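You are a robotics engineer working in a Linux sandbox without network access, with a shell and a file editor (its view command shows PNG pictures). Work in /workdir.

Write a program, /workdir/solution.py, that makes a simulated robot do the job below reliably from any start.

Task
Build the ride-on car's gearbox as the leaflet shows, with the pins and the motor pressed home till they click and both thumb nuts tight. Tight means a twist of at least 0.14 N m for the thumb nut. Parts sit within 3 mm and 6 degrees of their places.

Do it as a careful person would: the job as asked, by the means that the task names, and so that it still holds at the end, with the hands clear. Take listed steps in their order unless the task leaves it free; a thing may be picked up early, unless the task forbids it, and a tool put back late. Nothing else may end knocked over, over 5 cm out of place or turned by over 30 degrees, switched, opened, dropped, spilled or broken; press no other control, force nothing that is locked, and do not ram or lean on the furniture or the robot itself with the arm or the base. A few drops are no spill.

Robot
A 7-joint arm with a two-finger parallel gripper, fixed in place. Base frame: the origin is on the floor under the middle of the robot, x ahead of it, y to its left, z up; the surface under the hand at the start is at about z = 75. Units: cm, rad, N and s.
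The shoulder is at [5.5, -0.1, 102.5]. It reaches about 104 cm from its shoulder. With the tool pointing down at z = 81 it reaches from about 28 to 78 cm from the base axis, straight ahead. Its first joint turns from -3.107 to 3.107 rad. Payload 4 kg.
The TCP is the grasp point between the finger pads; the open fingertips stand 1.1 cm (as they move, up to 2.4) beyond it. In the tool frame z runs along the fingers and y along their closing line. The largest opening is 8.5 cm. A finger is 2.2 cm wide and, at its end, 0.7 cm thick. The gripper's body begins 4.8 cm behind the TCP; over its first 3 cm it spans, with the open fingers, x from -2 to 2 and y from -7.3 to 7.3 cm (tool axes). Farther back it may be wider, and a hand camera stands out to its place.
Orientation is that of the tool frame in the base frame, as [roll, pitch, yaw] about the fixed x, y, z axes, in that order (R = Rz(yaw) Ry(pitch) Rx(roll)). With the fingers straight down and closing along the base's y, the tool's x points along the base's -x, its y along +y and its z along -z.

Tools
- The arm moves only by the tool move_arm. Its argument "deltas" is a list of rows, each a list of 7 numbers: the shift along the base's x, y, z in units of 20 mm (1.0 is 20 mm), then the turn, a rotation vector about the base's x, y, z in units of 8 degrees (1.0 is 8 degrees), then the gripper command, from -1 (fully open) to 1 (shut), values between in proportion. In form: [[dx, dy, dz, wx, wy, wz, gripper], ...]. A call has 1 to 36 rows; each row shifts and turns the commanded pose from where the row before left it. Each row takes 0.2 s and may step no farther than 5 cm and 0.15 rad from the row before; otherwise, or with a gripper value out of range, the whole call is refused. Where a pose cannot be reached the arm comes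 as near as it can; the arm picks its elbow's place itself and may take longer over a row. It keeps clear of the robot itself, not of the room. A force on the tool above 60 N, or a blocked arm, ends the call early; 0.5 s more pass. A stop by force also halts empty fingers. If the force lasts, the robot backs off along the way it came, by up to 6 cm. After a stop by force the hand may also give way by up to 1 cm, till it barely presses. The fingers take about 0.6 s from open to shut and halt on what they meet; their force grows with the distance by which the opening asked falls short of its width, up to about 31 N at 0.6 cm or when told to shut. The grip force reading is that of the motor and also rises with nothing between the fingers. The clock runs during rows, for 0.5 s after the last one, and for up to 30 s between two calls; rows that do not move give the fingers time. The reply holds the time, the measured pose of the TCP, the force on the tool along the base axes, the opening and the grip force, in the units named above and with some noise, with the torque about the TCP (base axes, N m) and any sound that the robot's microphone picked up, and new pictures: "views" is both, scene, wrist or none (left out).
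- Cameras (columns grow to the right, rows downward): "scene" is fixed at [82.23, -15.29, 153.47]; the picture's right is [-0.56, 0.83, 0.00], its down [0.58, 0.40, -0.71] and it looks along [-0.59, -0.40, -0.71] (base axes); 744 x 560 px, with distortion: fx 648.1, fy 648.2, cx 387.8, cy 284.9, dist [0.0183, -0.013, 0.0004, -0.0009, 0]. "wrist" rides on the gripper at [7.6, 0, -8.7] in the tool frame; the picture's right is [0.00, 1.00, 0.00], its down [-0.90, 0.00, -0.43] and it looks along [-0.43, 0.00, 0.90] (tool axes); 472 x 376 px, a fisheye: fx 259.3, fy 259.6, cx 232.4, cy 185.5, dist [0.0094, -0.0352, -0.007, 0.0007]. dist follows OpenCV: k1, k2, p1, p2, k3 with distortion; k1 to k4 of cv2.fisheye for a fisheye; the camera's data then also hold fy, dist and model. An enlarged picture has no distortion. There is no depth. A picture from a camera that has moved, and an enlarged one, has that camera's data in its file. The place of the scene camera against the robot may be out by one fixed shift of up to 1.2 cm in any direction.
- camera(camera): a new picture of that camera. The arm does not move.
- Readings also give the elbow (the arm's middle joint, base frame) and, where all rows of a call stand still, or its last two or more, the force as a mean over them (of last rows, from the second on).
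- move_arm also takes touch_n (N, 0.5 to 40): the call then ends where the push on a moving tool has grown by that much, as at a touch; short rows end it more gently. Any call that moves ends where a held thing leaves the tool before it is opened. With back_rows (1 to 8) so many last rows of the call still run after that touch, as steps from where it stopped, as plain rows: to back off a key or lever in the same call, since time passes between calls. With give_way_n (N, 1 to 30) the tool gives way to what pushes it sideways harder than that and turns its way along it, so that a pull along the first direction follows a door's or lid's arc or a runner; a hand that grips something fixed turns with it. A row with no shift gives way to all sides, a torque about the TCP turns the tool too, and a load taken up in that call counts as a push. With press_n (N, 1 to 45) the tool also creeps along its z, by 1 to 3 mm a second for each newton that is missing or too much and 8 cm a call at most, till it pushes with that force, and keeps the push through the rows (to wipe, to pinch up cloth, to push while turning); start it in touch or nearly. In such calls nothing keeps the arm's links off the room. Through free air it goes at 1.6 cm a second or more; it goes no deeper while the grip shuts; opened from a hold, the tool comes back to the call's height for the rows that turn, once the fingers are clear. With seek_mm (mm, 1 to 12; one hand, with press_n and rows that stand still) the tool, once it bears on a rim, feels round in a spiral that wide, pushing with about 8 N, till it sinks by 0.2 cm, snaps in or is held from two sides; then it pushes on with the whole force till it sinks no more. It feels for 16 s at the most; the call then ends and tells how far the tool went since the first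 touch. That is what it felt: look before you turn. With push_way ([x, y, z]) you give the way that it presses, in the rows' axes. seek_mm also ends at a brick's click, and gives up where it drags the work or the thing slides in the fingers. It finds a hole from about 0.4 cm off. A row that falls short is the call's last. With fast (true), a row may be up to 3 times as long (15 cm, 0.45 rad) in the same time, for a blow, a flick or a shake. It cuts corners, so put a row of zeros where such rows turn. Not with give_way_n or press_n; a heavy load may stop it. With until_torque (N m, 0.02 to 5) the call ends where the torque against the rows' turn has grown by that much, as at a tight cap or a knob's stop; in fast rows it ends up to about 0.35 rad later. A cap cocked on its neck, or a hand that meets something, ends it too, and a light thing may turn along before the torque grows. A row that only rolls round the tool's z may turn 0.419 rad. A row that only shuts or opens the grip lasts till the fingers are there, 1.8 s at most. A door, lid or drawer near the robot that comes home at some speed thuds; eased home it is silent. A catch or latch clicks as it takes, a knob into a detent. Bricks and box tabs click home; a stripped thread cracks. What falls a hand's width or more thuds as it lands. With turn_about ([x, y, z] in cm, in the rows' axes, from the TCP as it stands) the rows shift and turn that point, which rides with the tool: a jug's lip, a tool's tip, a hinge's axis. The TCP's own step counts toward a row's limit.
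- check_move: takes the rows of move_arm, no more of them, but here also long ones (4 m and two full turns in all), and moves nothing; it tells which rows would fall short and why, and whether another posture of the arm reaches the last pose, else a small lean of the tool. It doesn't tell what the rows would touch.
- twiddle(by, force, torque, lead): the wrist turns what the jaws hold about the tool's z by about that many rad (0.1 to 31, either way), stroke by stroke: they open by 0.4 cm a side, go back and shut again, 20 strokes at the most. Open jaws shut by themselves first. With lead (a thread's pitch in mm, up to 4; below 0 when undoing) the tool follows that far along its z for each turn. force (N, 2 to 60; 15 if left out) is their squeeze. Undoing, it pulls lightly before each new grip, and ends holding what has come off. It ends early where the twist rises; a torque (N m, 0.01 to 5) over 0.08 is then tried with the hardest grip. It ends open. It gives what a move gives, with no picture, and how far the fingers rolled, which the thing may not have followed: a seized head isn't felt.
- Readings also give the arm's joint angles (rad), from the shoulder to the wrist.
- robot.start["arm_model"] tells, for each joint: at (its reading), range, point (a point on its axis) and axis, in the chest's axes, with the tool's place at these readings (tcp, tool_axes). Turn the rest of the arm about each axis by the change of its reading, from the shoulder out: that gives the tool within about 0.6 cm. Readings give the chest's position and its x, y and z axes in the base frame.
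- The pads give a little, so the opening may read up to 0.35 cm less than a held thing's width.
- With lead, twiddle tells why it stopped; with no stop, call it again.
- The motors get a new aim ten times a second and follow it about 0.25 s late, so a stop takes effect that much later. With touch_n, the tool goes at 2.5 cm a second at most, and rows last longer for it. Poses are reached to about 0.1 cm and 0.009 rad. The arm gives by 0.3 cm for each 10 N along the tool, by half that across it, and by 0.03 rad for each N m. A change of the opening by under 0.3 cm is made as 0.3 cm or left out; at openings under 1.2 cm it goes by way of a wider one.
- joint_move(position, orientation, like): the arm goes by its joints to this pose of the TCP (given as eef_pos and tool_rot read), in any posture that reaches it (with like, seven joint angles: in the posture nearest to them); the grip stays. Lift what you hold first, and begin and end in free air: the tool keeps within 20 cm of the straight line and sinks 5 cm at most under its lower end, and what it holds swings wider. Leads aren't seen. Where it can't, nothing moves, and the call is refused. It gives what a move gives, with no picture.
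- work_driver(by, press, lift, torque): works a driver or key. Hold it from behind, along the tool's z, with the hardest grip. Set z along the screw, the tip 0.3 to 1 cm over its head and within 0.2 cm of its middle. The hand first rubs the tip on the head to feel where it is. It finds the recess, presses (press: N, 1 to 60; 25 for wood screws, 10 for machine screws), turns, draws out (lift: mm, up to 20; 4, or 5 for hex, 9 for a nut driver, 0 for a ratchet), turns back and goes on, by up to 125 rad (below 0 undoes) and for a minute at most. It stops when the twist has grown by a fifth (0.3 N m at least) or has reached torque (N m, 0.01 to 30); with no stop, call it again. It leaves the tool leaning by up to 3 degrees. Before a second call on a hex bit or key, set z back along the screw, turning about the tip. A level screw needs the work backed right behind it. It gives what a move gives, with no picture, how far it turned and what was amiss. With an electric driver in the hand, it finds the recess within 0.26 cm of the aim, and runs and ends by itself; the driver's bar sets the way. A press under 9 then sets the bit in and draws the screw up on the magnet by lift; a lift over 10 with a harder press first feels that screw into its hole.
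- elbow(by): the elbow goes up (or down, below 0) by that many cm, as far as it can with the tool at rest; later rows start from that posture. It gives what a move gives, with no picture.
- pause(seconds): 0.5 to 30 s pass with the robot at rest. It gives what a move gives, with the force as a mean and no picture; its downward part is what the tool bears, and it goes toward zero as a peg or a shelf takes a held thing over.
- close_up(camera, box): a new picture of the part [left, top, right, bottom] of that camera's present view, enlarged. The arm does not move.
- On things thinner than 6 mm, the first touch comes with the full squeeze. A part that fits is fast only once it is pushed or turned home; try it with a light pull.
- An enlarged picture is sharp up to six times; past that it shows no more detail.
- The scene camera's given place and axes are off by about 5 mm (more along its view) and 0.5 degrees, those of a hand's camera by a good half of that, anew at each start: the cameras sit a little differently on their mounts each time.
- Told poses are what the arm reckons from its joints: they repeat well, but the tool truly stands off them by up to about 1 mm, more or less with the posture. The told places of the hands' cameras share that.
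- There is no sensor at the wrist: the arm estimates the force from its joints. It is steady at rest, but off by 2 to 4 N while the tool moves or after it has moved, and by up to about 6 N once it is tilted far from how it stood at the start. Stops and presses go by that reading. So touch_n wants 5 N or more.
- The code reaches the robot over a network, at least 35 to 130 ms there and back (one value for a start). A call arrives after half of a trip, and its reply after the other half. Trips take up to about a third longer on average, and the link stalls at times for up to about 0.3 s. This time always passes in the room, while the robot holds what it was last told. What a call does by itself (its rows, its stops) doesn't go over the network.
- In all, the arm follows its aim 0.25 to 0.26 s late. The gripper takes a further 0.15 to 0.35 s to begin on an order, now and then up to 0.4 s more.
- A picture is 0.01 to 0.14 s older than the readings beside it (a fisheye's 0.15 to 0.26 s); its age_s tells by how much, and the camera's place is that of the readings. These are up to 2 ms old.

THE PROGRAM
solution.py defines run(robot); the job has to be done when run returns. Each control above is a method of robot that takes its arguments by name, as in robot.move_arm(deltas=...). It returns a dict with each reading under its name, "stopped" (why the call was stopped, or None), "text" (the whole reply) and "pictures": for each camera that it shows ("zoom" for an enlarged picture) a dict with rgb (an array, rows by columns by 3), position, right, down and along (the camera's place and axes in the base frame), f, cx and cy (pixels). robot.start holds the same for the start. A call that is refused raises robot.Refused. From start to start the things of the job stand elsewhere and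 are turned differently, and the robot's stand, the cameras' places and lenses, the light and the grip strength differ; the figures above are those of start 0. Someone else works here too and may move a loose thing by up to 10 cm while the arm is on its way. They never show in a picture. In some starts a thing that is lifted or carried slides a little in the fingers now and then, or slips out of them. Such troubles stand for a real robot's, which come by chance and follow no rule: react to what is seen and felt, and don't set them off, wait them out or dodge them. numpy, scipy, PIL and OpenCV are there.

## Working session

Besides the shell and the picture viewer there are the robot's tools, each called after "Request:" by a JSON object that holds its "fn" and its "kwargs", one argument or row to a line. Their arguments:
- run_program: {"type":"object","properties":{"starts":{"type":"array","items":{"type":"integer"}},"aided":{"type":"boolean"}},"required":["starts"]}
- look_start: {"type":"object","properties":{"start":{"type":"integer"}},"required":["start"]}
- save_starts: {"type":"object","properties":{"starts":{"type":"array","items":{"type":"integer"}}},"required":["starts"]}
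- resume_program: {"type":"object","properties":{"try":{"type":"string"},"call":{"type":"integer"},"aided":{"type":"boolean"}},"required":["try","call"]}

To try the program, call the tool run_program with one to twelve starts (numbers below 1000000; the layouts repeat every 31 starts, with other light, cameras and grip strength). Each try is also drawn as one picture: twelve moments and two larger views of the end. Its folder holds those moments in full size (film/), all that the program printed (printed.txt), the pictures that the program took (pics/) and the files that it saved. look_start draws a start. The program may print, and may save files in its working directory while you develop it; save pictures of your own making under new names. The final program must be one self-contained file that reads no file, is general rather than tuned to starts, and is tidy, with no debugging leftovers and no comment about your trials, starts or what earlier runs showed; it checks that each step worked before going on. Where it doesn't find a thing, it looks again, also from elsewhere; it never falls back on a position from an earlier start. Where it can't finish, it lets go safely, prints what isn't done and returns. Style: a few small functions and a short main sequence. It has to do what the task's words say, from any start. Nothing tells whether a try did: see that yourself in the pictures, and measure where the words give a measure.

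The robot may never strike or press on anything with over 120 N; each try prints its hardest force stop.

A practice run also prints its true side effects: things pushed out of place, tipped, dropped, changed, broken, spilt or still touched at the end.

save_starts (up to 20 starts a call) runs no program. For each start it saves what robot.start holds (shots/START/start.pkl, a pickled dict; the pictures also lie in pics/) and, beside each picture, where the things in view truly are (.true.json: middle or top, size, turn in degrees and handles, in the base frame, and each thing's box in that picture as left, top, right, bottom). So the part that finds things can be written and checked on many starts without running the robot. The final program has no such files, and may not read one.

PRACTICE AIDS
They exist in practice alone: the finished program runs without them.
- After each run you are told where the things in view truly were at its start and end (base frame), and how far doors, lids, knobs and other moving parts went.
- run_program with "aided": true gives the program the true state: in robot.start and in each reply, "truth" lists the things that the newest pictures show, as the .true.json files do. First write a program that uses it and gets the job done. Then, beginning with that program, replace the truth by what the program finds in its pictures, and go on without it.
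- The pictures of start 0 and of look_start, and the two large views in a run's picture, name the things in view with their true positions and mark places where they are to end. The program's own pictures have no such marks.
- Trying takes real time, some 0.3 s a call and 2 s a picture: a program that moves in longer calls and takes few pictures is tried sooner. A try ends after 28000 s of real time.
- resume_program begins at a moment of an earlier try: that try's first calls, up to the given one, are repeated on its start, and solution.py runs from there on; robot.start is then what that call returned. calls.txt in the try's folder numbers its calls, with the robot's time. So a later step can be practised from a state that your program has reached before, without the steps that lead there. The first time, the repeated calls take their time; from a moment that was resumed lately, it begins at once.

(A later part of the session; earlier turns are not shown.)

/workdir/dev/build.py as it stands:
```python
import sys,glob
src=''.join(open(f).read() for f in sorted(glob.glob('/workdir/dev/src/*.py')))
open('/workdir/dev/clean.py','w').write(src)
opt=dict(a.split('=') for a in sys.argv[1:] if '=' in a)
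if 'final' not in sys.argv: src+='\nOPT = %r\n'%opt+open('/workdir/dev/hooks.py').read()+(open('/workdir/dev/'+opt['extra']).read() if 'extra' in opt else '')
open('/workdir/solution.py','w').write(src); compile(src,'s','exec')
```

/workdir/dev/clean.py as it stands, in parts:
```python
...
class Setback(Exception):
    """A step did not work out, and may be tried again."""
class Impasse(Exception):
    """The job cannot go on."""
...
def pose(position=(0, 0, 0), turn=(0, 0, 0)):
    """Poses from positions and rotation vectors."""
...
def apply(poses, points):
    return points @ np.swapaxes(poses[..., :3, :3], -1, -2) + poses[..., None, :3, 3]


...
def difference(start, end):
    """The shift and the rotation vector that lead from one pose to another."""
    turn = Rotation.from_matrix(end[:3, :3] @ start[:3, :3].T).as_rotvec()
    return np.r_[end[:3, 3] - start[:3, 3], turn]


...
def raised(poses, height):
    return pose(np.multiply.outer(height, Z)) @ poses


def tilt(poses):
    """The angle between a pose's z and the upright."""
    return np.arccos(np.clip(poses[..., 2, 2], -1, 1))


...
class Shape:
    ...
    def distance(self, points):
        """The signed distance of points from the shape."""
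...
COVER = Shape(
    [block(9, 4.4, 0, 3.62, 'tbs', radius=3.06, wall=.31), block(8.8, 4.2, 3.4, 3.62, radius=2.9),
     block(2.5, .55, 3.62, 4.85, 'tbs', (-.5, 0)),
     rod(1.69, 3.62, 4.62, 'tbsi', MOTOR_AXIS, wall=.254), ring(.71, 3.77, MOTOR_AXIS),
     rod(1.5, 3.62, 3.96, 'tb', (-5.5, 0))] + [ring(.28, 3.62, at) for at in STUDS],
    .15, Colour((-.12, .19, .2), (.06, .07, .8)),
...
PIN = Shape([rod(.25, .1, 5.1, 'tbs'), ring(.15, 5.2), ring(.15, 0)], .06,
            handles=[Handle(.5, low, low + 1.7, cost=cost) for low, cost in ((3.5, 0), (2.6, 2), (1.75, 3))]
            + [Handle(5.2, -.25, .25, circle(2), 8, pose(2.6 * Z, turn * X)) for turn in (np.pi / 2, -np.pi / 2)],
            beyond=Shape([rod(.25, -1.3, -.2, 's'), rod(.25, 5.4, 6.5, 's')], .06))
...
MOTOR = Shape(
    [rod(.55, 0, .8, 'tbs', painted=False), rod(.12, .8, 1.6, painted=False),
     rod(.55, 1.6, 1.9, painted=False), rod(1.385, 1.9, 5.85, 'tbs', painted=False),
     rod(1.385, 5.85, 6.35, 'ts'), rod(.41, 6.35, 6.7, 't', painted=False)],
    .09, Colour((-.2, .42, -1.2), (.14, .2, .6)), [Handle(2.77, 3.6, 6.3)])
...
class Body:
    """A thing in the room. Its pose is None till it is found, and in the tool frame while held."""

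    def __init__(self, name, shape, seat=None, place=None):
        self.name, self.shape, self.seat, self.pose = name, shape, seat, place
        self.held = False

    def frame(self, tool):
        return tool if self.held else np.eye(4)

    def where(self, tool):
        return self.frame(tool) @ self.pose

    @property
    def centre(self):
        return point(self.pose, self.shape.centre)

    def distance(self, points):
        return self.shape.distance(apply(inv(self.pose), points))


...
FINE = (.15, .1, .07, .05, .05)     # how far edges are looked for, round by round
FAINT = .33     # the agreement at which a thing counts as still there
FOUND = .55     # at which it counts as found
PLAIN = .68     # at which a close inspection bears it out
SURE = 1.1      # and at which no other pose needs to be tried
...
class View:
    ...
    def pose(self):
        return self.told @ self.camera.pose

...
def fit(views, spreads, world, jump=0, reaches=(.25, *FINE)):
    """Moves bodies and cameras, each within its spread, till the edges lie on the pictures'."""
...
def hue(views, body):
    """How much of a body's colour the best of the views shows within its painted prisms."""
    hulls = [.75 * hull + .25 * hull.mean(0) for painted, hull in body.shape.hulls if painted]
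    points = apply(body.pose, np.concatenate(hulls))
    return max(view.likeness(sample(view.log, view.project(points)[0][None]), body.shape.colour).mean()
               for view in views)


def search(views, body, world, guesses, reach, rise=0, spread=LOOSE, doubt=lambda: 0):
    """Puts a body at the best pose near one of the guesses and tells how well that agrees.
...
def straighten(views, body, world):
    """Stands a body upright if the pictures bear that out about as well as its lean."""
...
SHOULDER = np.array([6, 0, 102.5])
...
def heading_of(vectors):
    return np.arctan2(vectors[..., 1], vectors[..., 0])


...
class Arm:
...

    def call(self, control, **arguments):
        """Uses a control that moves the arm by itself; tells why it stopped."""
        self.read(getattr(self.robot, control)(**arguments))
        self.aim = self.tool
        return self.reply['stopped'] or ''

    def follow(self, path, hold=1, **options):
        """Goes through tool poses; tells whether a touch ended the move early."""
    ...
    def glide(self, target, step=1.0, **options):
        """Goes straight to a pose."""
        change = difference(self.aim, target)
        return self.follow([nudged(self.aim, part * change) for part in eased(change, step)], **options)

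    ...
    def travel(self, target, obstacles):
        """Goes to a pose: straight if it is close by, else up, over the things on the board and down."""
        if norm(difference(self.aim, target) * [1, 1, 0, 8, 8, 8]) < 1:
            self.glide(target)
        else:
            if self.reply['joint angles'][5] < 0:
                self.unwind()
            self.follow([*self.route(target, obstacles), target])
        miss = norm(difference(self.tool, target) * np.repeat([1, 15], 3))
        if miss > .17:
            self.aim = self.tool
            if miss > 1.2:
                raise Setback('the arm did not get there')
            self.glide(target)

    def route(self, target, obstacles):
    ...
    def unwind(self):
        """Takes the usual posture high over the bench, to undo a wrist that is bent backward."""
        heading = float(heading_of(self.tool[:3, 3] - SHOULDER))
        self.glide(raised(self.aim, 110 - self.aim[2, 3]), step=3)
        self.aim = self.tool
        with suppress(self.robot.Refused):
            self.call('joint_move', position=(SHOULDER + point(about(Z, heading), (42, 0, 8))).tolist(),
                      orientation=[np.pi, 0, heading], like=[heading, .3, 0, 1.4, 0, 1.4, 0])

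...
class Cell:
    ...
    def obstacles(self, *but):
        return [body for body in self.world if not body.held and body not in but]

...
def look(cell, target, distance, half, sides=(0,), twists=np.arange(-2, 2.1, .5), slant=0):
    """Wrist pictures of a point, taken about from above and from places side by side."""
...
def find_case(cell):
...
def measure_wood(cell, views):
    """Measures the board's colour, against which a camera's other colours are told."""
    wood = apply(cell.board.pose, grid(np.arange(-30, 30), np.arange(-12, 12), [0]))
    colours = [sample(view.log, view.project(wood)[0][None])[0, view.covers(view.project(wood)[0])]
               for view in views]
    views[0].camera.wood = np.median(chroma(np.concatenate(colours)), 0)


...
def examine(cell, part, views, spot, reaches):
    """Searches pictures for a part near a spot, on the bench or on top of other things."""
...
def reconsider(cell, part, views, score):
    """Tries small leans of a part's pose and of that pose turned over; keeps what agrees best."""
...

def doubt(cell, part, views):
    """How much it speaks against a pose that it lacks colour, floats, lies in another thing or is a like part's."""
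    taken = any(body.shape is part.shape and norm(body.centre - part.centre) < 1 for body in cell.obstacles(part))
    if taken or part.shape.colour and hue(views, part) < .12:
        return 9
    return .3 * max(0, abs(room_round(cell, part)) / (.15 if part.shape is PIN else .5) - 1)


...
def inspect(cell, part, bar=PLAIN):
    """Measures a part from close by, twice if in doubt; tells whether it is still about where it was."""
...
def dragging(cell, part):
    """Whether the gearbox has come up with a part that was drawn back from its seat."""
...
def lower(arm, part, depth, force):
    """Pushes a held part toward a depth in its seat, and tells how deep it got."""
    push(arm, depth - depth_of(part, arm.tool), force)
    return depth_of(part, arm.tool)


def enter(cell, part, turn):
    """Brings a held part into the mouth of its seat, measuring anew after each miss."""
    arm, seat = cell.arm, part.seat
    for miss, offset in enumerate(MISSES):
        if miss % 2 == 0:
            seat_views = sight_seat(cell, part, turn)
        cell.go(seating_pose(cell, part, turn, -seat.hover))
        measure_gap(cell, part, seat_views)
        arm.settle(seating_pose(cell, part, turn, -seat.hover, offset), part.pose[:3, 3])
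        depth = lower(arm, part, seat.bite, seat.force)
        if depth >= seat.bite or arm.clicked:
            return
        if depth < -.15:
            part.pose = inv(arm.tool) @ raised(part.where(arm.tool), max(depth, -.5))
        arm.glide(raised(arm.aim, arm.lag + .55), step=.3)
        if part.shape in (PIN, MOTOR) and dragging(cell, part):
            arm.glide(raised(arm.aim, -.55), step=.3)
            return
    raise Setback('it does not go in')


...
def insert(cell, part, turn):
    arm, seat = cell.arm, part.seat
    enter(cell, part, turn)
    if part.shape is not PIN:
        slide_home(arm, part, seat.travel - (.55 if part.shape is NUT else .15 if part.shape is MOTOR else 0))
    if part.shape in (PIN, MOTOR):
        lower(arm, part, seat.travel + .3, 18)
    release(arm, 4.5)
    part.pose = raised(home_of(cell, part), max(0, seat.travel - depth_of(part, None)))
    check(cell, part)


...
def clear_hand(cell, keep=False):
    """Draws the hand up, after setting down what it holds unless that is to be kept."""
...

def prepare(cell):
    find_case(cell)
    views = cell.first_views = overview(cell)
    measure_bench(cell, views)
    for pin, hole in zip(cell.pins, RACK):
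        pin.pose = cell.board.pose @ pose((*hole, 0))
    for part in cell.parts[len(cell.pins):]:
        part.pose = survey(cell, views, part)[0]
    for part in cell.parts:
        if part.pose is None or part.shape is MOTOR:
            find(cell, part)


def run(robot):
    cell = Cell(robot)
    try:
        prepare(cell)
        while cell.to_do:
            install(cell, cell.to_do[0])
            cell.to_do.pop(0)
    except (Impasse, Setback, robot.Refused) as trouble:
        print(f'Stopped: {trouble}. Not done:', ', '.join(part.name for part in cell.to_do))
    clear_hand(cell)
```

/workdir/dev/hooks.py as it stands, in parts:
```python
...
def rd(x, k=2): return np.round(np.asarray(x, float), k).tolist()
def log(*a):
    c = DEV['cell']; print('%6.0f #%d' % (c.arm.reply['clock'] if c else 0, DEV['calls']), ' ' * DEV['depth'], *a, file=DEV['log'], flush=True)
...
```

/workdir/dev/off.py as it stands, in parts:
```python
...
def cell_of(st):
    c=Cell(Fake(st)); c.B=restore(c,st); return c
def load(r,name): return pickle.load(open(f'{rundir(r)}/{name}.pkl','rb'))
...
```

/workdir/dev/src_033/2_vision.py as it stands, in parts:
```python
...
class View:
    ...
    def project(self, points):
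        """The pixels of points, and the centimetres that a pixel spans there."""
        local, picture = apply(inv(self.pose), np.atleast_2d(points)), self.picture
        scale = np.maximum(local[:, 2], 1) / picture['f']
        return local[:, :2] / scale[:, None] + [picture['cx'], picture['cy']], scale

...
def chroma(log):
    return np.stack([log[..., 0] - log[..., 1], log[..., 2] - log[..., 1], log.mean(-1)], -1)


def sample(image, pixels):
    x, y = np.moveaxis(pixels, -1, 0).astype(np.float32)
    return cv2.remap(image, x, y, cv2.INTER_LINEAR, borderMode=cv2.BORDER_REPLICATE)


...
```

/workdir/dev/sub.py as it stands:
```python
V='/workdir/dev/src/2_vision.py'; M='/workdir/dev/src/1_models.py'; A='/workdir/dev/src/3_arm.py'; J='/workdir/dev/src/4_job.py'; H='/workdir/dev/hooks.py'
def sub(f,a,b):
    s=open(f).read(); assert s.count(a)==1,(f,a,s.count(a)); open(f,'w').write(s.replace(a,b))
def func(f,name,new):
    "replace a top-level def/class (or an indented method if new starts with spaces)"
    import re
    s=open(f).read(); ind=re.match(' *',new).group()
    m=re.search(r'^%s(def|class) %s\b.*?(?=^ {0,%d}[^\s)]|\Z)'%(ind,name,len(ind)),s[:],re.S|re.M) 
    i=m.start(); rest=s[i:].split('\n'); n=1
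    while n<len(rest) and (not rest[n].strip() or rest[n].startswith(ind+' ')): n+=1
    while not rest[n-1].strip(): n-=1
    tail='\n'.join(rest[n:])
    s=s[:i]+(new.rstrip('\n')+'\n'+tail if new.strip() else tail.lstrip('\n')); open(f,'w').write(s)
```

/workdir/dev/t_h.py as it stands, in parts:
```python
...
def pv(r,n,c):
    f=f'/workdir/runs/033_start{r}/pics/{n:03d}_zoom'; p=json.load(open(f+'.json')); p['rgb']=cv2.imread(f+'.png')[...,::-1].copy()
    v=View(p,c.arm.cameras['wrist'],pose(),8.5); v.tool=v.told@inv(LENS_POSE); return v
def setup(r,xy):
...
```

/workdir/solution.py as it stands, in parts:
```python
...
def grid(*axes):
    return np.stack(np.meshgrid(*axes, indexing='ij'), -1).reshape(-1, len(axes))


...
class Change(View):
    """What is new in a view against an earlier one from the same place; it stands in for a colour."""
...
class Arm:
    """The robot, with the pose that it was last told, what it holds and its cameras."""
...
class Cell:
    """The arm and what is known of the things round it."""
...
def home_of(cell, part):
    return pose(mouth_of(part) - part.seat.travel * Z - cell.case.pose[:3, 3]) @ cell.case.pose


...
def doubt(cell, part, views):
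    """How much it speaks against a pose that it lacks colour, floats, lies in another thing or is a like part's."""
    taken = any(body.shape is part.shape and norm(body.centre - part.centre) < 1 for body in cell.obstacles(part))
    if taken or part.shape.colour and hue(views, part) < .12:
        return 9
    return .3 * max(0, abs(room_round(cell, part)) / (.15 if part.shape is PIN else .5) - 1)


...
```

View /tmp/v.png

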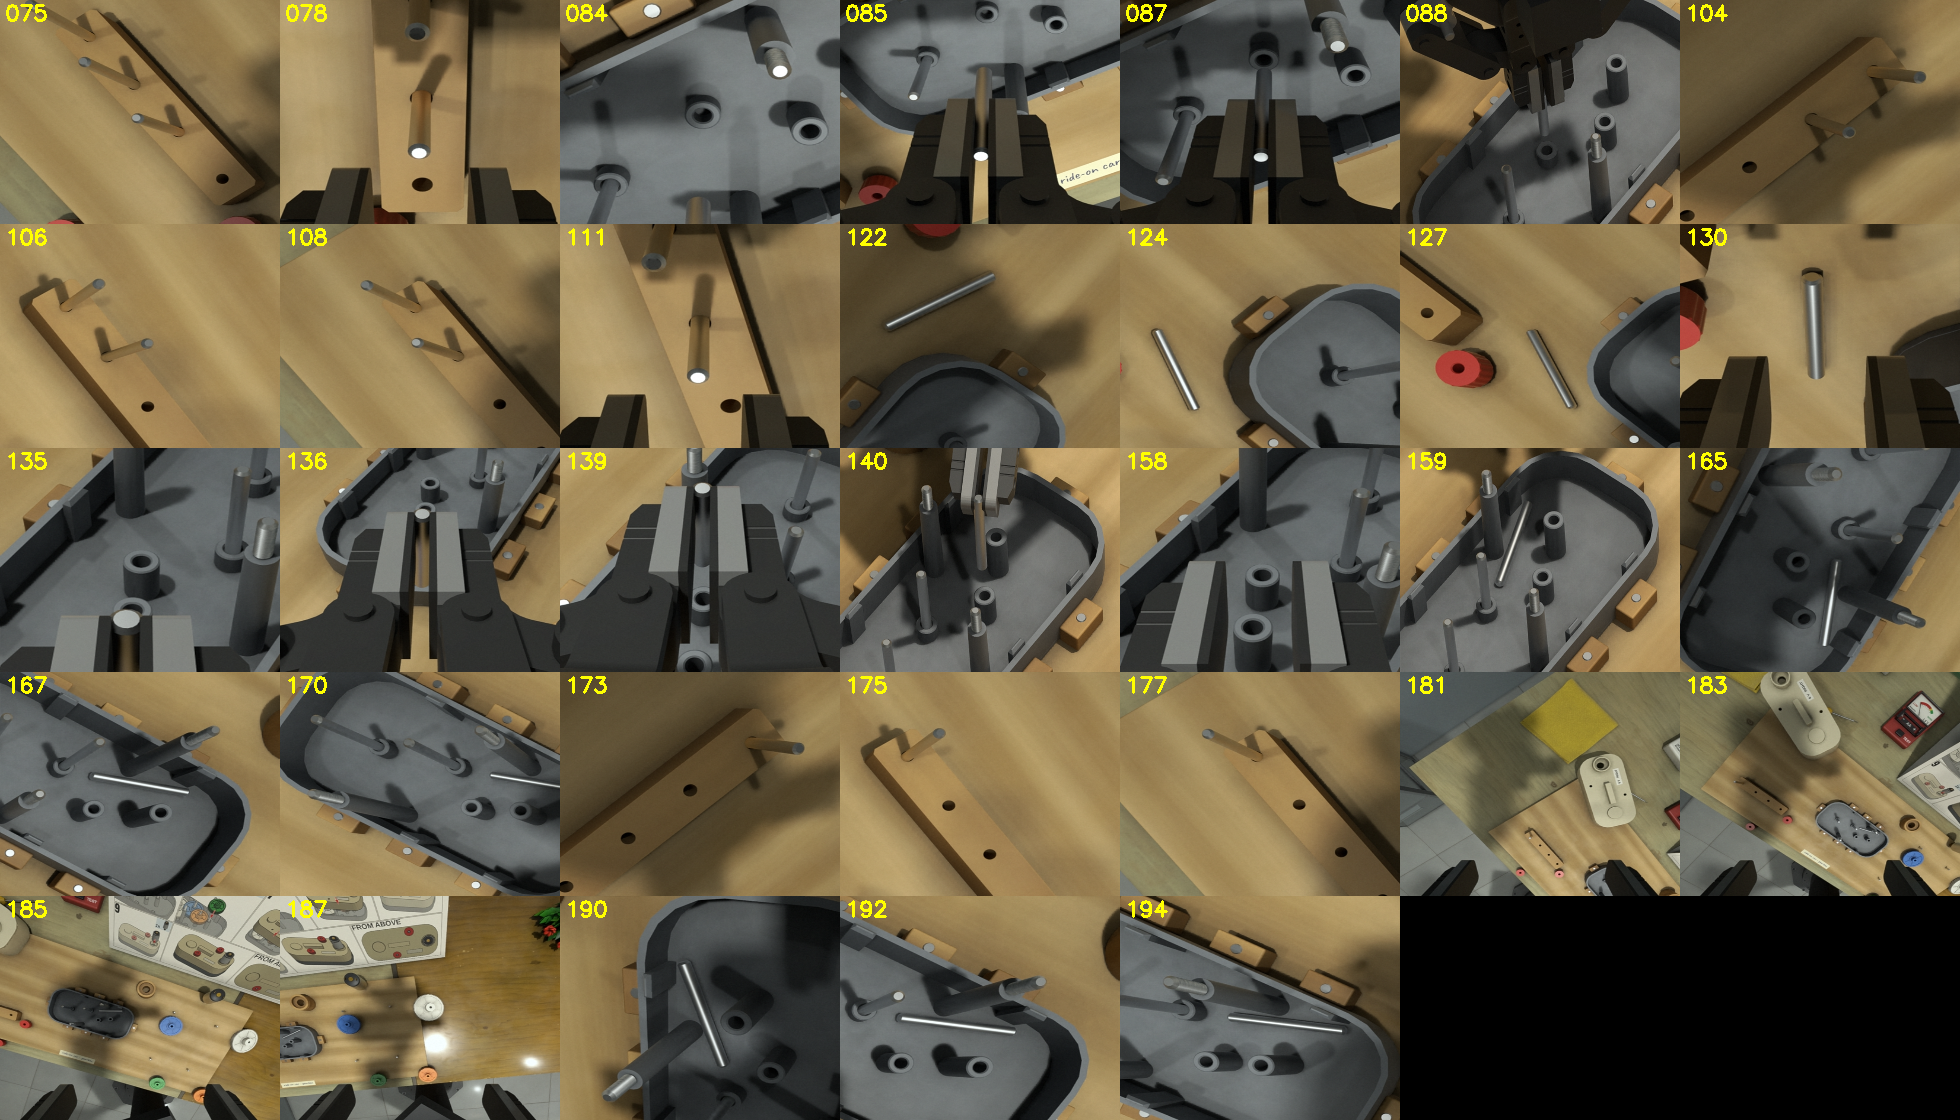

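```bash
cd /workdir; python3 - <<'E'
import glob,re
for f in sorted(glob.glob('runs/0[23][25679]_start*/log.txt')):
    name='';L=[re.sub(r' +',' ',l) for l in open(f)]
    for i,l in enumerate(L):
        m=re.search(r'===== (.*)',l)
        if m: name=m.group(1)
        m=re.search(r'lower (\S+) of (\S+) ',l)
        if m and 'pin' in name and float(m.group(2))>1 and 'CLICK' not in l:
            print(f[5:17],name,l.strip()[:90],'|',next((x.strip()[:70] for x in L[i:] if ' check ' in x),''))
E
python3 - <<'E'
import sys; sys.path.insert(0,'/workdir/dev')
from sub import *
func(J,'inspect','''def inspect(cell, part, again=False):
    """Measures a part from close by, twice if in doubt; tells whether it is still about where it was."""
    spot, size, coloured = part.centre, part.shape.radius, bool(part.shape.colour)
    views = [view for sides, slant in (((0,), .65), ((-10, 10), .25))
             for view in look(cell, spot, 21 + size / 2, size + 2.5, sides, slant=slant)]
    score = examine(cell, part, views, spot, [2])
    if coloured and score > 0 and (score < SURE or part.shape is COVER):
        score = reconsider(cell, part, views, score)
    if score < (FOUND if again and coloured else PLAIN):
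        hint = not again and (score > FAINT if coloured else examine(cell, part, views, spot, [3.8]) > FOUND)
        return hint and inspect(cell, part, again=True)
    fit(views, {part: (.3, .3, .3, .1, .1, .1)}, cell.world, reaches=FINE[1:])
    if tilt(part.pose) < .2:
        straighten(views, part, cell.world)
    return True
''')
sub(J,'''def doubt(cell, part, views):''','''def unpropped(cell, pin):
    """Whether a pin leans with nothing under its upper half."""
    skin = apply(pin.pose, PIN.skin)
    upper = skin[skin[:, 2] > pin.centre[2] - .2]
    return .3 < abs(pin.pose[2, 2]) < .9 and min(body.distance(upper).min() for body in cell.obstacles(pin)) > .5


def doubt(cell, part, views):''')
sub(J,"    if taken or part.shape.colour and hue(views, part) < .12:","    if taken or (hue(views, part) < .12 if part.shape.colour else part.shape is PIN and unpropped(cell, part)):")
sub(A,"""            if self.reply['joint angles'][5] < 0:
                self.unwind()
            self.follow([*self.route(target, obstacles), target])
""","""            if self.wound_up:
                self.unwind()
            self.follow([*self.route(target, obstacles), target])
            if abs(self.reply['joint angles'][0]) > 2.95:
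                self.unwind()
                self.follow([*self.route(target, obstacles), target])
""")
sub(A,'''    def call(self, control''','''    @property
    def wound_up(self):
        """Whether the wrist is bent backward or the shoulder is near the end of its turn."""
        joints = self.reply['joint angles']
        return joints[5] < 0 or abs(joints[0]) > 2.95

    def call(self, control''')
sub(A,"""            if abs(self.reply['joint angles'][0]) > 2.95:
""","""            if self.wound_up and norm(difference(self.tool, target) * np.repeat([1, 15], 3)) > .17:
""")
sub(A,'''high over the bench, to undo a wrist that is bent backward."""
        heading = float(heading_of(self.tool[:3, 3] - SHOULDER))
''','''high over the bench."""
        heading, self.aim = float(heading_of(self.tool[:3, 3] - SHOULDER)), self.tool
''')
sub(J,'''def prepare(cell):
    find_case(cell)''','''def locate_all(cell):
    find_case(cell)''')
sub(J,'''def run(robot):''','''def prepare(cell):
    for _ in range(3):
        try:
            return locate_all(cell)
        except Setback as setback:
            print(f'looking round: {setback}')
            clear_hand(cell)
    raise Impasse('the bench could not be looked over')


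def run(robot):''')
E
grep -h "joint_move" runs/0[23]*/raw.txt | cut -c1-200 | tail -5
```

```text
022_start31/ pin 1 158 #61 lower 0.43 of 1.20 off [0.17, -0.22] lag 1.12 F [1.7, 2.4, 12.3] | 163 #66 check [-4.7, -0.01, 0.91] t0.6 y-25.1 left 0.61 off [0.0, 0.0]
022_start31/ pin 4 380 #180 lower 3.12 of 3.08 off [0.15, -0.11] lag 0.83 F [0.1, 2.6, 12.9] | 385 #185 check [4.28, 0.48, 0.42] t0.9 y-13.2 left 0.12 off [0.05, -0.
022_start39/ pin 1 171 #66 lower 1.36 of 1.20 off [0.24, -0.11] lag 0.69 F [0.6, -1.8, 11.8] | 176 #71 check [-4.7, -0.01, 0.38] t0.9 y83.8 left 0.08 off [-0.01, 0.0
022_start39/ pin 4 382 #182 lower 3.20 of 3.08 off [0.1, -0.11] lag 0.79 F [-2.0, -0.9, 15.4] | 386 #187 check [4.35, 0.47, 0.35] t0.4 y-150.3 left 0.05 off [-0.01, -
022_start42/ pin 2 269 #103 lower 1.20 of 1.20 off [-0.04, 0.01] lag 0.17 F [-1.0, 1.1, 5.0] | 273 #108 check [-0.73, 1.06, 0.29] t0.6 y139.9 left -0.01 off [-0.01, 
022_start46/ pin 1 175 #65 lower 1.48 of 1.20 off [-0.02, -0.24] lag 0.60 F [2.0, 1.6, 8.3] | 179 #70 check [-4.69, -0.01, 0.39] t0.9 y110.8 left 0.09 off [-0.01, 0
025_start71/ pin 1 164 #63 lower 1.22 of 1.20 off [0.18, -0.11] lag 0.61 F [0.3, 0.7, 9.4] | 168 #68 check [-4.71, -0.01, 0.57] t0.6 y58.6 left 0.27 off [0.0, 0.02
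025_start71/ pin 3 294 #140 lower 2.19 of 2.15 off [0.18, -0.16] lag 0.92 F [-1.6, -1.1, 10.7] | 299 #145 check [1.79, -0.73, 0.38] t1.4 y43.4 left 0.08 off [0.0, 0.01
025_start95/ pin 1 162 #69 lower 1.33 of 1.20 off [0.19, -0.12] lag 0.62 F [-0.4, -0.2, 6.6] | 166 #74 check [-4.69, -0.0, 0.51] t0.6 y130.7 left 0.21 off [-0.01, -0
025_start95/ pin 3 298 #151 lower 2.19 of 2.15 off [0.16, -0.11] lag 0.92 F [-0.4, -0.3, 13.0] | 303 #156 check [1.8, -0.71, 0.6] t0.7 y14.3 left 0.30 off [-0.0, -0.0]
026_start22/ pin 4 320 #152 lower 3.10 of 3.08 off [0.2, -0.12] lag 0.55 F [0.3, 2.4, 14.5] | 324 #157 check [4.35, 0.46, 0.62] t0.6 y-108.2 left 0.32 off [-0.01, -
026_start27/ pin 1 158 #67 lower 1.28 of 1.20 off [0.16, -0.1] lag 0.52 F [0.3, 1.1, 10.1] | 162 #72 check [-4.7, -0.02, 0.16] t0.9 y105.2 left -0.14 off [-0.02, 0
026_start27/ pin 3 282 #140 lower 2.18 of 2.15 off [0.14, -0.19] lag 0.91 F [-2.3, 0.6, 13.8] | 287 #145 check [1.8, -0.7, 0.66] t0.5 y66.6 left 0.36 off [0.01, -0.01
026_start27/ pin 4 358 #187 lower 3.17 of 3.08 off [0.21, -0.14] lag 0.90 F [-2.9, 1.5, 14.1] | 363 #192 check SETBACK it does not stand in its seat
027_start126 pin 4 341 #159 lower 3.32 of 3.08 off [0.07, -0.14] lag 0.62 F [-0.3, -1.5, 7.2] | 346 #162 check [4.33, 0.47, 0.3] t0.0 y-173.1 left -0.00 off [0.0, 0.0
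027_start54/ pin 4 355 #162 lower 3.18 of 3.08 off [0.17, -0.12] lag 0.75 F [-0.4, 0.8, 12.4] | 360 #167 check [4.33, 0.48, 0.62] t0.6 y-167.6 left 0.32 off [0.01, -0
027_start99/ pin 1 183 #55 lower 1.27 of 1.20 off [-0.01, -0.03] lag 0.26 F [-0.3, 1.0, 4.0] | 188 #60 check SETBACK it does not stand in its seat
027_start99/ pin 1 268 #88 lower 1.23 of 1.20 off [0.03, -0.03] lag 0.01 F [1.0, -0.6, 0.0] | 272 #93 check [-4.57, -0.09, 0.12] t2.7 y171.7 left -0.18 off [-0.16, 
027_start99/ pin 2 585 #342 lower 0.59 of 1.20 off [0.22, -0.25] lag 1.11 F [0.8, -1.1, 14.1] | 590 #347 check SETBACK it does not stand in its seat
029_start97/ pin 4 793 #65 lower 1.67 of 3.08 off [0.2, 0.09] lag 1.10 F [-1.1, 0.5, 22.0] | 798 #70 check [4.32, 0.48, 1.21] t0.9 y94.3 left 0.91 off [0.02, -0.0]
032_start108 pin 4 402 #168 lower 3.11 of 3.08 off [0.02, -0.03] lag 0.04 F [2.1, 1.9, 0.7] | 407 #173 check [4.37, 0.48, 1.13] t0.5 y-46.2 left 0.83 off [-0.03, -0
032_start109 pin 1 176 #69 lower 1.21 of 1.20 off [0.16, -0.07] lag 0.74 F [-0.4, -0.6, 6.9] | 180 #74 check [-4.7, -0.01, 0.37] t0.5 y117.8 left 0.07 off [-0.01, 0.
032_start109 pin 4 362 #169 lower 3.11 of 3.08 off [0.09, -0.13] lag 0.73 F [-1.6, -0.2, 11.4] | 366 #174 check [4.35, 0.47, 0.59] t0.1 y26.6 left 0.29 off [-0.01, -0.
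032_start111 pin 3 302 #127 lower 1.98 of 2.15 off [0.14, -0.21] lag 1.09 F [-0.4, 2.5, 15.1] | 307 #132 check [1.79, -0.72, 0.58] t1.4 y82.9 left 0.28 off [0.01, 0.0
032_start112 pin 3 292 #133 lower 2.20 of 2.15 off [0.2, -0.15] lag 0.97 F [-2.2, 0.7, 16.4] | 296 #138 check [1.8, -0.73, 0.61] t0.6 y89.4 left 0.31 off [-0.01, 0.0
032_start113 pin 1 165 #60 lower 0.44 of 1.20 off [0.33, -0.05] lag 1.09 F [0.4, 0.4, 12.9] | 170 #65 check [-4.66, -0.04, 0.94] t0.3 y128.5 left 0.64 off [-0.05, -
032_start113 pin 3 291 #137 lower 2.26 of 2.15 off [0.26, -0.07] lag 0.91 F [-1.1, 0.1, 13.3] | 296 #142 check [1.82, -0.72, 0.6] t0.4 y69.2 left 0.30 off [-0.02, -0.
032_start113 pin 4 432 #207 lower 3.12 of 3.08 off [0.16, 0.06] lag 0.78 F [-2.6, 0.9, 13.1] | 436 #212 check [4.35, 0.47, 0.43] t0.0 y-140.9 left 0.13 off [-0.01, -
```

```bash
cd /workdir; python3 - <<'E'
import glob,re
for f in sorted(glob.glob('runs/0[23]*_start*/log.txt')):
    name='';L=[re.sub(r' +',' ',l).replace(', ',',') for l in open(f)]
    for i,l in enumerate(L):
        m=re.search(r'===== (.*)',l)
        if m: name=m.group(1)
        m=re.search(r'pick w \S+ hand (\[.*?\]) ax (\[.*?\])',l)
        if m and 'pin' in name and abs(eval(m.group(2))[0])>.3:
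            k=next((j for j in range(i,len(L)) if ' attempt ' in L[j]),i)
            print(f[5:17],name.strip(),m.group(1),m.group(2)[:7],'gaps',sum('measure_gap' in x for x in L[i:k]),L[k].strip()[-45:])
E
python3 - <<'E'
import sys; sys.path.insert(0,'/workdir/dev')
from sub import *
sub(J,"""        arm.glide(raised(arm.aim, arm.lag + .55), step=.3)
        if part.shape in (PIN, MOTOR) and dragging(cell, part):
            arm.glide(raised(arm.aim, -.55), step=.3)
            return
""","""        if not draw_back(cell, part):
            return
""")
sub(J,'''def enter(cell, part, turn):''','''def draw_back(cell, part):
    """Lifts a held part a little, unless it sticks in its seat; tells whether it came free."""
    arm = cell.arm
    arm.glide(raised(arm.aim, arm.lag + .55), step=.3)
    if part.shape in (PIN, MOTOR) and dragging(cell, part):
        arm.glide(raised(arm.aim, -.55), step=.3)
        return False
    return True


def enter(cell, part, turn):''')
sub(J,"""        lower(arm, part, seat.travel + .3, 18)
""","""        lower(arm, part, seat.travel + .3, 18)
    if part.shape is PIN and not arm.clicked and arm.bearing < 5 and draw_back(cell, part):
        raise Setback('it went down with no click and no resistance')
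""")
E
```

```text
020_start13/ pin 1 [3.2,-0.0,4.43] [-0.866 gaps 1 attempt SETBACK it slipped out of the fingers
020_start9/l pin 1 [-3.53,-0.0,4.25] [0.914, gaps 1 231 #80 attempt pin 1 HOME
024_start64/ pin 3 [2.68,-0.0,5.52] [-0.743 gaps 1 427 #169 attempt pin 3 HOME
026_start20/ pin 1 [-3.66,-0.0,3.78] [0.951, gaps 0 337 #96 attempt pin 1 not home
026_start20/ pin 1 [-3.56,-0.0,3.76] [0.951, gaps 1 407 #131 attempt pin 1 HOME
027_start97/ pin 2 [3.38,-0.0,4.85] [-0.866 gaps 0 267 #93 attempt pin 2 not home
027_start97/ pin 2 [2.06,-0.0,5.75] [-0.669 gaps 1 349 #126 attempt pin 2 HOME
029_start97/ pin 4 [-1.97,-0.0,5.6] [0.669, gaps 1 817 #77 attempt pin 4 HOME
031_start100 pin 4 [-3.52,-0.0,3.69] [0.951, gaps 0 768 #16 attempt pin 4 not home
031_start100 pin 4 [-3.78,-0.0,4.41] [0.914, gaps 1 842 #54 attempt pin 4 HOME
032_start108 pin 4 [-4.08,-0.0,3.3] [0.978, gaps 1 429 #183 attempt pin 4 HOME
```

```bash
cd /workdir; python3 dev/build.py final; cp solution.py dev/final_035.py; cat >> solution.py <<'E'


def run(robot):
    pics = {n: robot.camera(camera=n)['pictures'][n] for n in ('scene', 'wrist')}
    robot.start = {**robot.start, 'pictures': pics}
    call = Arm.call
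    def logged(self, control, **k):
        print('before', control, self.reply['joint angles']); r = call(self, control, **k); print('after', self.reply['joint angles'], r); return r
    Arm.call = logged
    cell = Cell(robot)
    find_case(cell)
    print(cell.case.pose[:3, 3], cell.arm.reply['joint angles'])
    for station in apply(cell.board.pose, grid([-33, 33], [2], [0])):
        look(cell, station, 42, 25); print(cell.arm.reply['joint angles'])
    raise SystemError('probe')
E
cd dev; export OMP_NUM_THREADS=1; (timeout 80 python3 t_h.py 120 > /tmp/a.txt 2>&1 &)
```

```text
(no output)
```

Request:
{"fn": "resume_program", "kwargs": {
  "try": "033_start117",
  "call": 1
}}

```text
start 117: the program crashed; ended at 67 s after 21 calls; force stops 0; side effects: none; picture: runs/035_start117/film.png
truly, at the start (base frame, cm): output gear middle [49.6, 6.2, 77.4], turned 16.0 degrees; blue gear middle [67.6, 6.8, 76.4], turned -29.0 degrees; orange gear middle [55.5, 19.7, 77.7], turned 27.0 degrees; green gear middle [60.6, 27.5, 77.6], turned 179.0 degrees; gearbox cover middle [34.1, 48.7, 78.8], turned 59.0 degrees; steel pin middle [18.5, 44.2, 79.0], turned -45.0 degrees; steel pin middle [20.9, 41.8, 79.0], turned -45.0 degrees; steel pin middle [23.3, 39.4, 79.0], turned -45.0 degrees; steel pin middle [25.7, 37.0, 79.0], turned -45.0 degrees; thumb nut middle [29.7, 58.4, 77.0], turned 151.0 degrees; thumb nut middle [33.2, 20.3, 77.0], turned -105.0 degrees; drive motor middle [71.7, 19.1, 79.7], turned 87.0 degrees; gearbox case middle [41.4, 30.0, 79.9], turned -45.0 degrees; gearbox job board middle [41.4, 30.1, 77.1], turned -45.0 degrees
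truly, at the end (base frame, cm): output gear middle [49.6, 6.2, 77.4], turned 16.0 degrees; blue gear middle [67.6, 6.8, 76.4], turned -29.0 degrees; orange gear middle [55.5, 19.7, 77.7], turned 27.0 degrees; green gear middle [60.6, 27.5, 77.6], turned 179.0 degrees; gearbox cover middle [34.1, 48.7, 78.8], turned 59.0 degrees; steel pin middle [18.5, 44.2, 79.0], turned -45.0 degrees; steel pin middle [20.9, 41.8, 79.0], turned -45.0 degrees; steel pin middle [23.3, 39.4, 79.0], turned -45.0 degrees; steel pin middle [25.7, 37.0, 79.0], turned -45.0 degrees; thumb nut middle [29.7, 58.4, 77.0], turned 151.0 degrees; thumb nut middle [33.2, 20.3, 77.0], turned -105.0 degrees; drive motor middle [71.7, 19.1, 79.7], turned 87.0 degrees; toy gearbox leaflet middle [74.0, 38.5, 88.3], turned -44.0 degrees; gearbox case middle [41.4, 30.0, 79.9], turned -45.0 degrees; gearbox job board middle [41.4, 30.1, 77.1], turned -45.0 degrees
truly, parts that move: test button slides from 0 (shut) to 3 (open) mm: -0 at the start, -0 to -0 on the way, -0 at the end
before elbow [2.313, -0.332, 2.157, 1.627, 0.283, 1.337, 2.944]
after [2.443, -0.283, 2.365, 1.623, 0.204, 1.319, 3.032] 
before joint_move [3.06, -0.705, 1.511, 1.381, 0.75, 1.71, -1.916]
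after [0.764, 0.251, 0.016, 1.377, -0.002, 1.508, 0.005] 
[41.42775042 29.91156756 76.40348901] [0.621, 0.532, -0.127, 1.613, 0.07, 1.105, -0.061]
[1.061, 0.356, -0.389, 1.346, 0.152, 1.274, -0.12]
[0.213, 0.433, 0.141, 1.199, -0.07, 1.323, 0.052]
Traceback (most recent call last):
  File "solution.py", line 1679, in run
    raise SystemError('probe')
SystemError: probe
```

```bash
cd /workdir; cp dev/final_035.py solution.py; cat /tmp/a.txt
```

```text
case 1.5711133
-0.2 0.28 [65.42, -17.93, 76.63] 1.57 [0.47, 0.14, 0.23]
-0.2 1.30 [64.66, -15.84, 78.94] 0.0 [1.01, 1.44, 1.46]
-0.2 0.41 [61.44, -18.52, 76.64] 1.57 [0.44, 0.41, 0.38]
-0.2 1.30 [64.66, -15.84, 78.95] 0.0 [1.01, 1.44, 1.45]
examine 1.1013665 [64.66, -15.84, 78.95] 0.0
decoy 0.76397973 [92.21, -20.61, 75.24] 1.57 [1.04, 0.97, 0.87] [-28.58, 19.39, -1.17]
```

```bash
cd /workdir/dev; sed -n '/^class Change/,/^def /p' src/2_vision.py | head -30; sed -n '/^def hue/,/^def [a-z_]*(/p;/^def chroma/,+3p;/^def sample/,+5p' src/2_vision.py | head -40; sed -n '1,/^if sys.argv/p' t_h.py | head -n -1 > t_j.py; cat >> t_j.py <<'E'
import re
def tint(views,p):
    axis=apply(p.pose,np.outer(np.linspace(.5,4.7,15),Z))
    return np.median(np.concatenate([chroma(sample(v.log,v.project(axis)[0][None])[0])-v.camera.wood for v in views]),0)
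R=[]
for d in sorted(glob.glob('/workdir/runs/0[23][24679]_start*'))[-34:]:
    r=os.path.basename(d)
    if not os.path.exists(d+'/log.txt'): continue
    for l in open(d+'/log.txt'):
        m=re.search(r' fit(\d+) ',l)
        if m: n=int(m.group(1))
        m=re.search(r'inspect True (pin \d)',l)
        if m:
            f=load(r,'f%03d'%n); c=cell_of(f['after']); R.append(tint([view(r,i,c) for i in f['views']],c.B[m.group(1)]))
print(len(R),np.percentile(R,[0,2,50,98,100],axis=0).round(2).T.tolist())
c,ns=setup('120',(58.2,-27.3)); p=c.pins[1]; measure_wood(c,[pv('120',n,c) for n in (114,116,118)])
p.pose=pose((64.66,-15.84,76.35)); print('true',tint([pv('120',n,c) for n in (99,102,104)],p))
vs=[pv('120',n,c) for n in ns[-4:-1]]; c.to_do.pop(0); print(examine(c,p,vs,np.array([92.2,-20.6,75.8]),[1.5]),tint(vs,p))
E
OMP_NUM_THREADS=1 timeout 70 python3 t_j.py
```

```text
class Change(View):
    """What is new in a view against an earlier one from the same place; it stands in for a colour."""

    def __init__(self, view, earlier):
        vars(self).update(vars(view))
        marks = apply(pose((*view.pose[:2, 3], BOARD_Z)), grid([-9, 9], [-9, 9], [0]))
        warp = cv2.getPerspectiveTransform(*(np.float32(v.project(marks)[0]) for v in (earlier, view)))
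        old = cv2.warpPerspective(earlier.log, warp, view.log.shape[1::-1], borderMode=cv2.BORDER_REPLICATE)
        new = view.log - cv2.GaussianBlur(view.log - old, (0, 0), 7)    # less the shade of the arm
        self.log = new - np.clip(new, cv2.erode(old, None), cv2.dilate(old, None))

    def likeness(self, log, colour):
        return np.tanh(norm(log, axis=-1) / .25) ** 2


def chroma(log):
def chroma(log):
    return np.stack([log[..., 0] - log[..., 1], log[..., 2] - log[..., 1], log.mean(-1)], -1)


def sample(image, pixels):
    x, y = np.moveaxis(pixels, -1, 0).astype(np.float32)
    return cv2.remap(image, x, y, cv2.INTER_LINEAR, borderMode=cv2.BORDER_REPLICATE)


class Patch:
def hue(views, body):
    """How much of a body's colour the best of the views shows within its painted prisms."""
    hulls = [.75 * hull + .25 * hull.mean(0) for painted, hull in body.shape.hulls if painted]
    points = apply(body.pose, np.concatenate(hulls))
    return max(view.likeness(sample(view.log, view.project(points)[0][None]), body.shape.colour).mean()
               for view in views)


def search(views, body, world, guesses, reach, rise=0, spread=LOOSE, doubt=lambda: 0):
153 [[-0.19, -0.18, 0.06, 0.08, 0.08], [-0.11, -0.11, -0.08, 0.36, 0.37], [-0.96, -0.75, -0.41, 0.48, 0.67]]
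case 1.5711133
true [ 0.03526258 -0.05451655 -0.4597125 ]
0.7745179 [ 0.07768345 -1.0599225  -0.72415495]
```

```bash
cd /workdir; python3 - <<'E'
import sys; sys.path.insert(0,'/workdir/dev')
from sub import *
sub(J,'''def doubt(cell, part, views):''','''def garish(views, pin):
    """Whether pictures show a strong colour along a pin; steel is grey or mirrors the wood."""
    axis = apply(pin.pose, np.outer(np.linspace(.5, 4.7, 15), Z))
    tints = [chroma(sample(view.log, view.project(axis)[0][None])[0]) - view.camera.wood
             for view in views if not isinstance(view, Change)]
    return bool(tints) and abs(np.median(np.concatenate(tints), 0)[:2]).max() > .7


def doubt(cell, part, views):''')
sub(J,"""    if taken or (hue(views, part) < .12 if part.shape.colour else part.shape is PIN and unpropped(cell, part)):
        return 9
""","""    if taken or part.shape.colour and hue(views, part) < .12:
        return 9
    if part.shape is PIN and (garish(views, part) or unpropped(cell, part)):
        return 9
""")
sub(J,"that it lacks colour, floats, lies in another thing or is a like part's.","that its colour is off, or it floats, lies in a thing or is a like part's.")
E
python3 dev/build.py final; cp solution.py dev/final_036.py; cp -r dev/src dev/src_036; awk 'length>120' solution.py; cd dev; sed -n '1,/^if sys.argv/p' t_h.py | head -n -1 > t_k.py; cat >> t_k.py <<'E'
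c,ns=setup('120',(58.2,-27.3)); p=c.pins[1]; ov=[pv('120',n,c) for n in (114,116,118)]; measure_wood(c,ov); c.pins[0].pose=home_of(c,c.pins[0]); c.to_do.pop(0)
print('true',examine(c,p,[pv('120',n,c) for n in (99,102,104)],np.array([64.3,-17,78.8]),[2]),rd(p.centre))
print('change',doubt(c,p,[Change(ov[1],ov[1])]))
print('rack',examine(c,p,[pv('120',n,c) for n in (80,83,85)],np.array([67.7,-9.1,79]),[2]),rd(p.centre))
print('decoy',examine(c,p,[pv('120',n,c) for n in ns[-4:-1]],np.array([92.2,-20.6,75.8]),[1.5]))
E
OMP_NUM_THREADS=1 timeout 60 python3 t_k.py; tail -5 ../solution.py
```

```text
case 1.5711133
true 1.1014512 [64.66, -15.83, 78.94]
change 0.0
rack 1.3264166 [67.73, -9.05, 78.9]
decoy 0.7481547
            install(cell, cell.to_do[0])
            cell.to_do.pop(0)
    except (Impasse, Setback, robot.Refused) as trouble:
        print(f'Stopped: {trouble}. Not done:', ', '.join(part.name for part in cell.to_do))
    clear_hand(cell)
```

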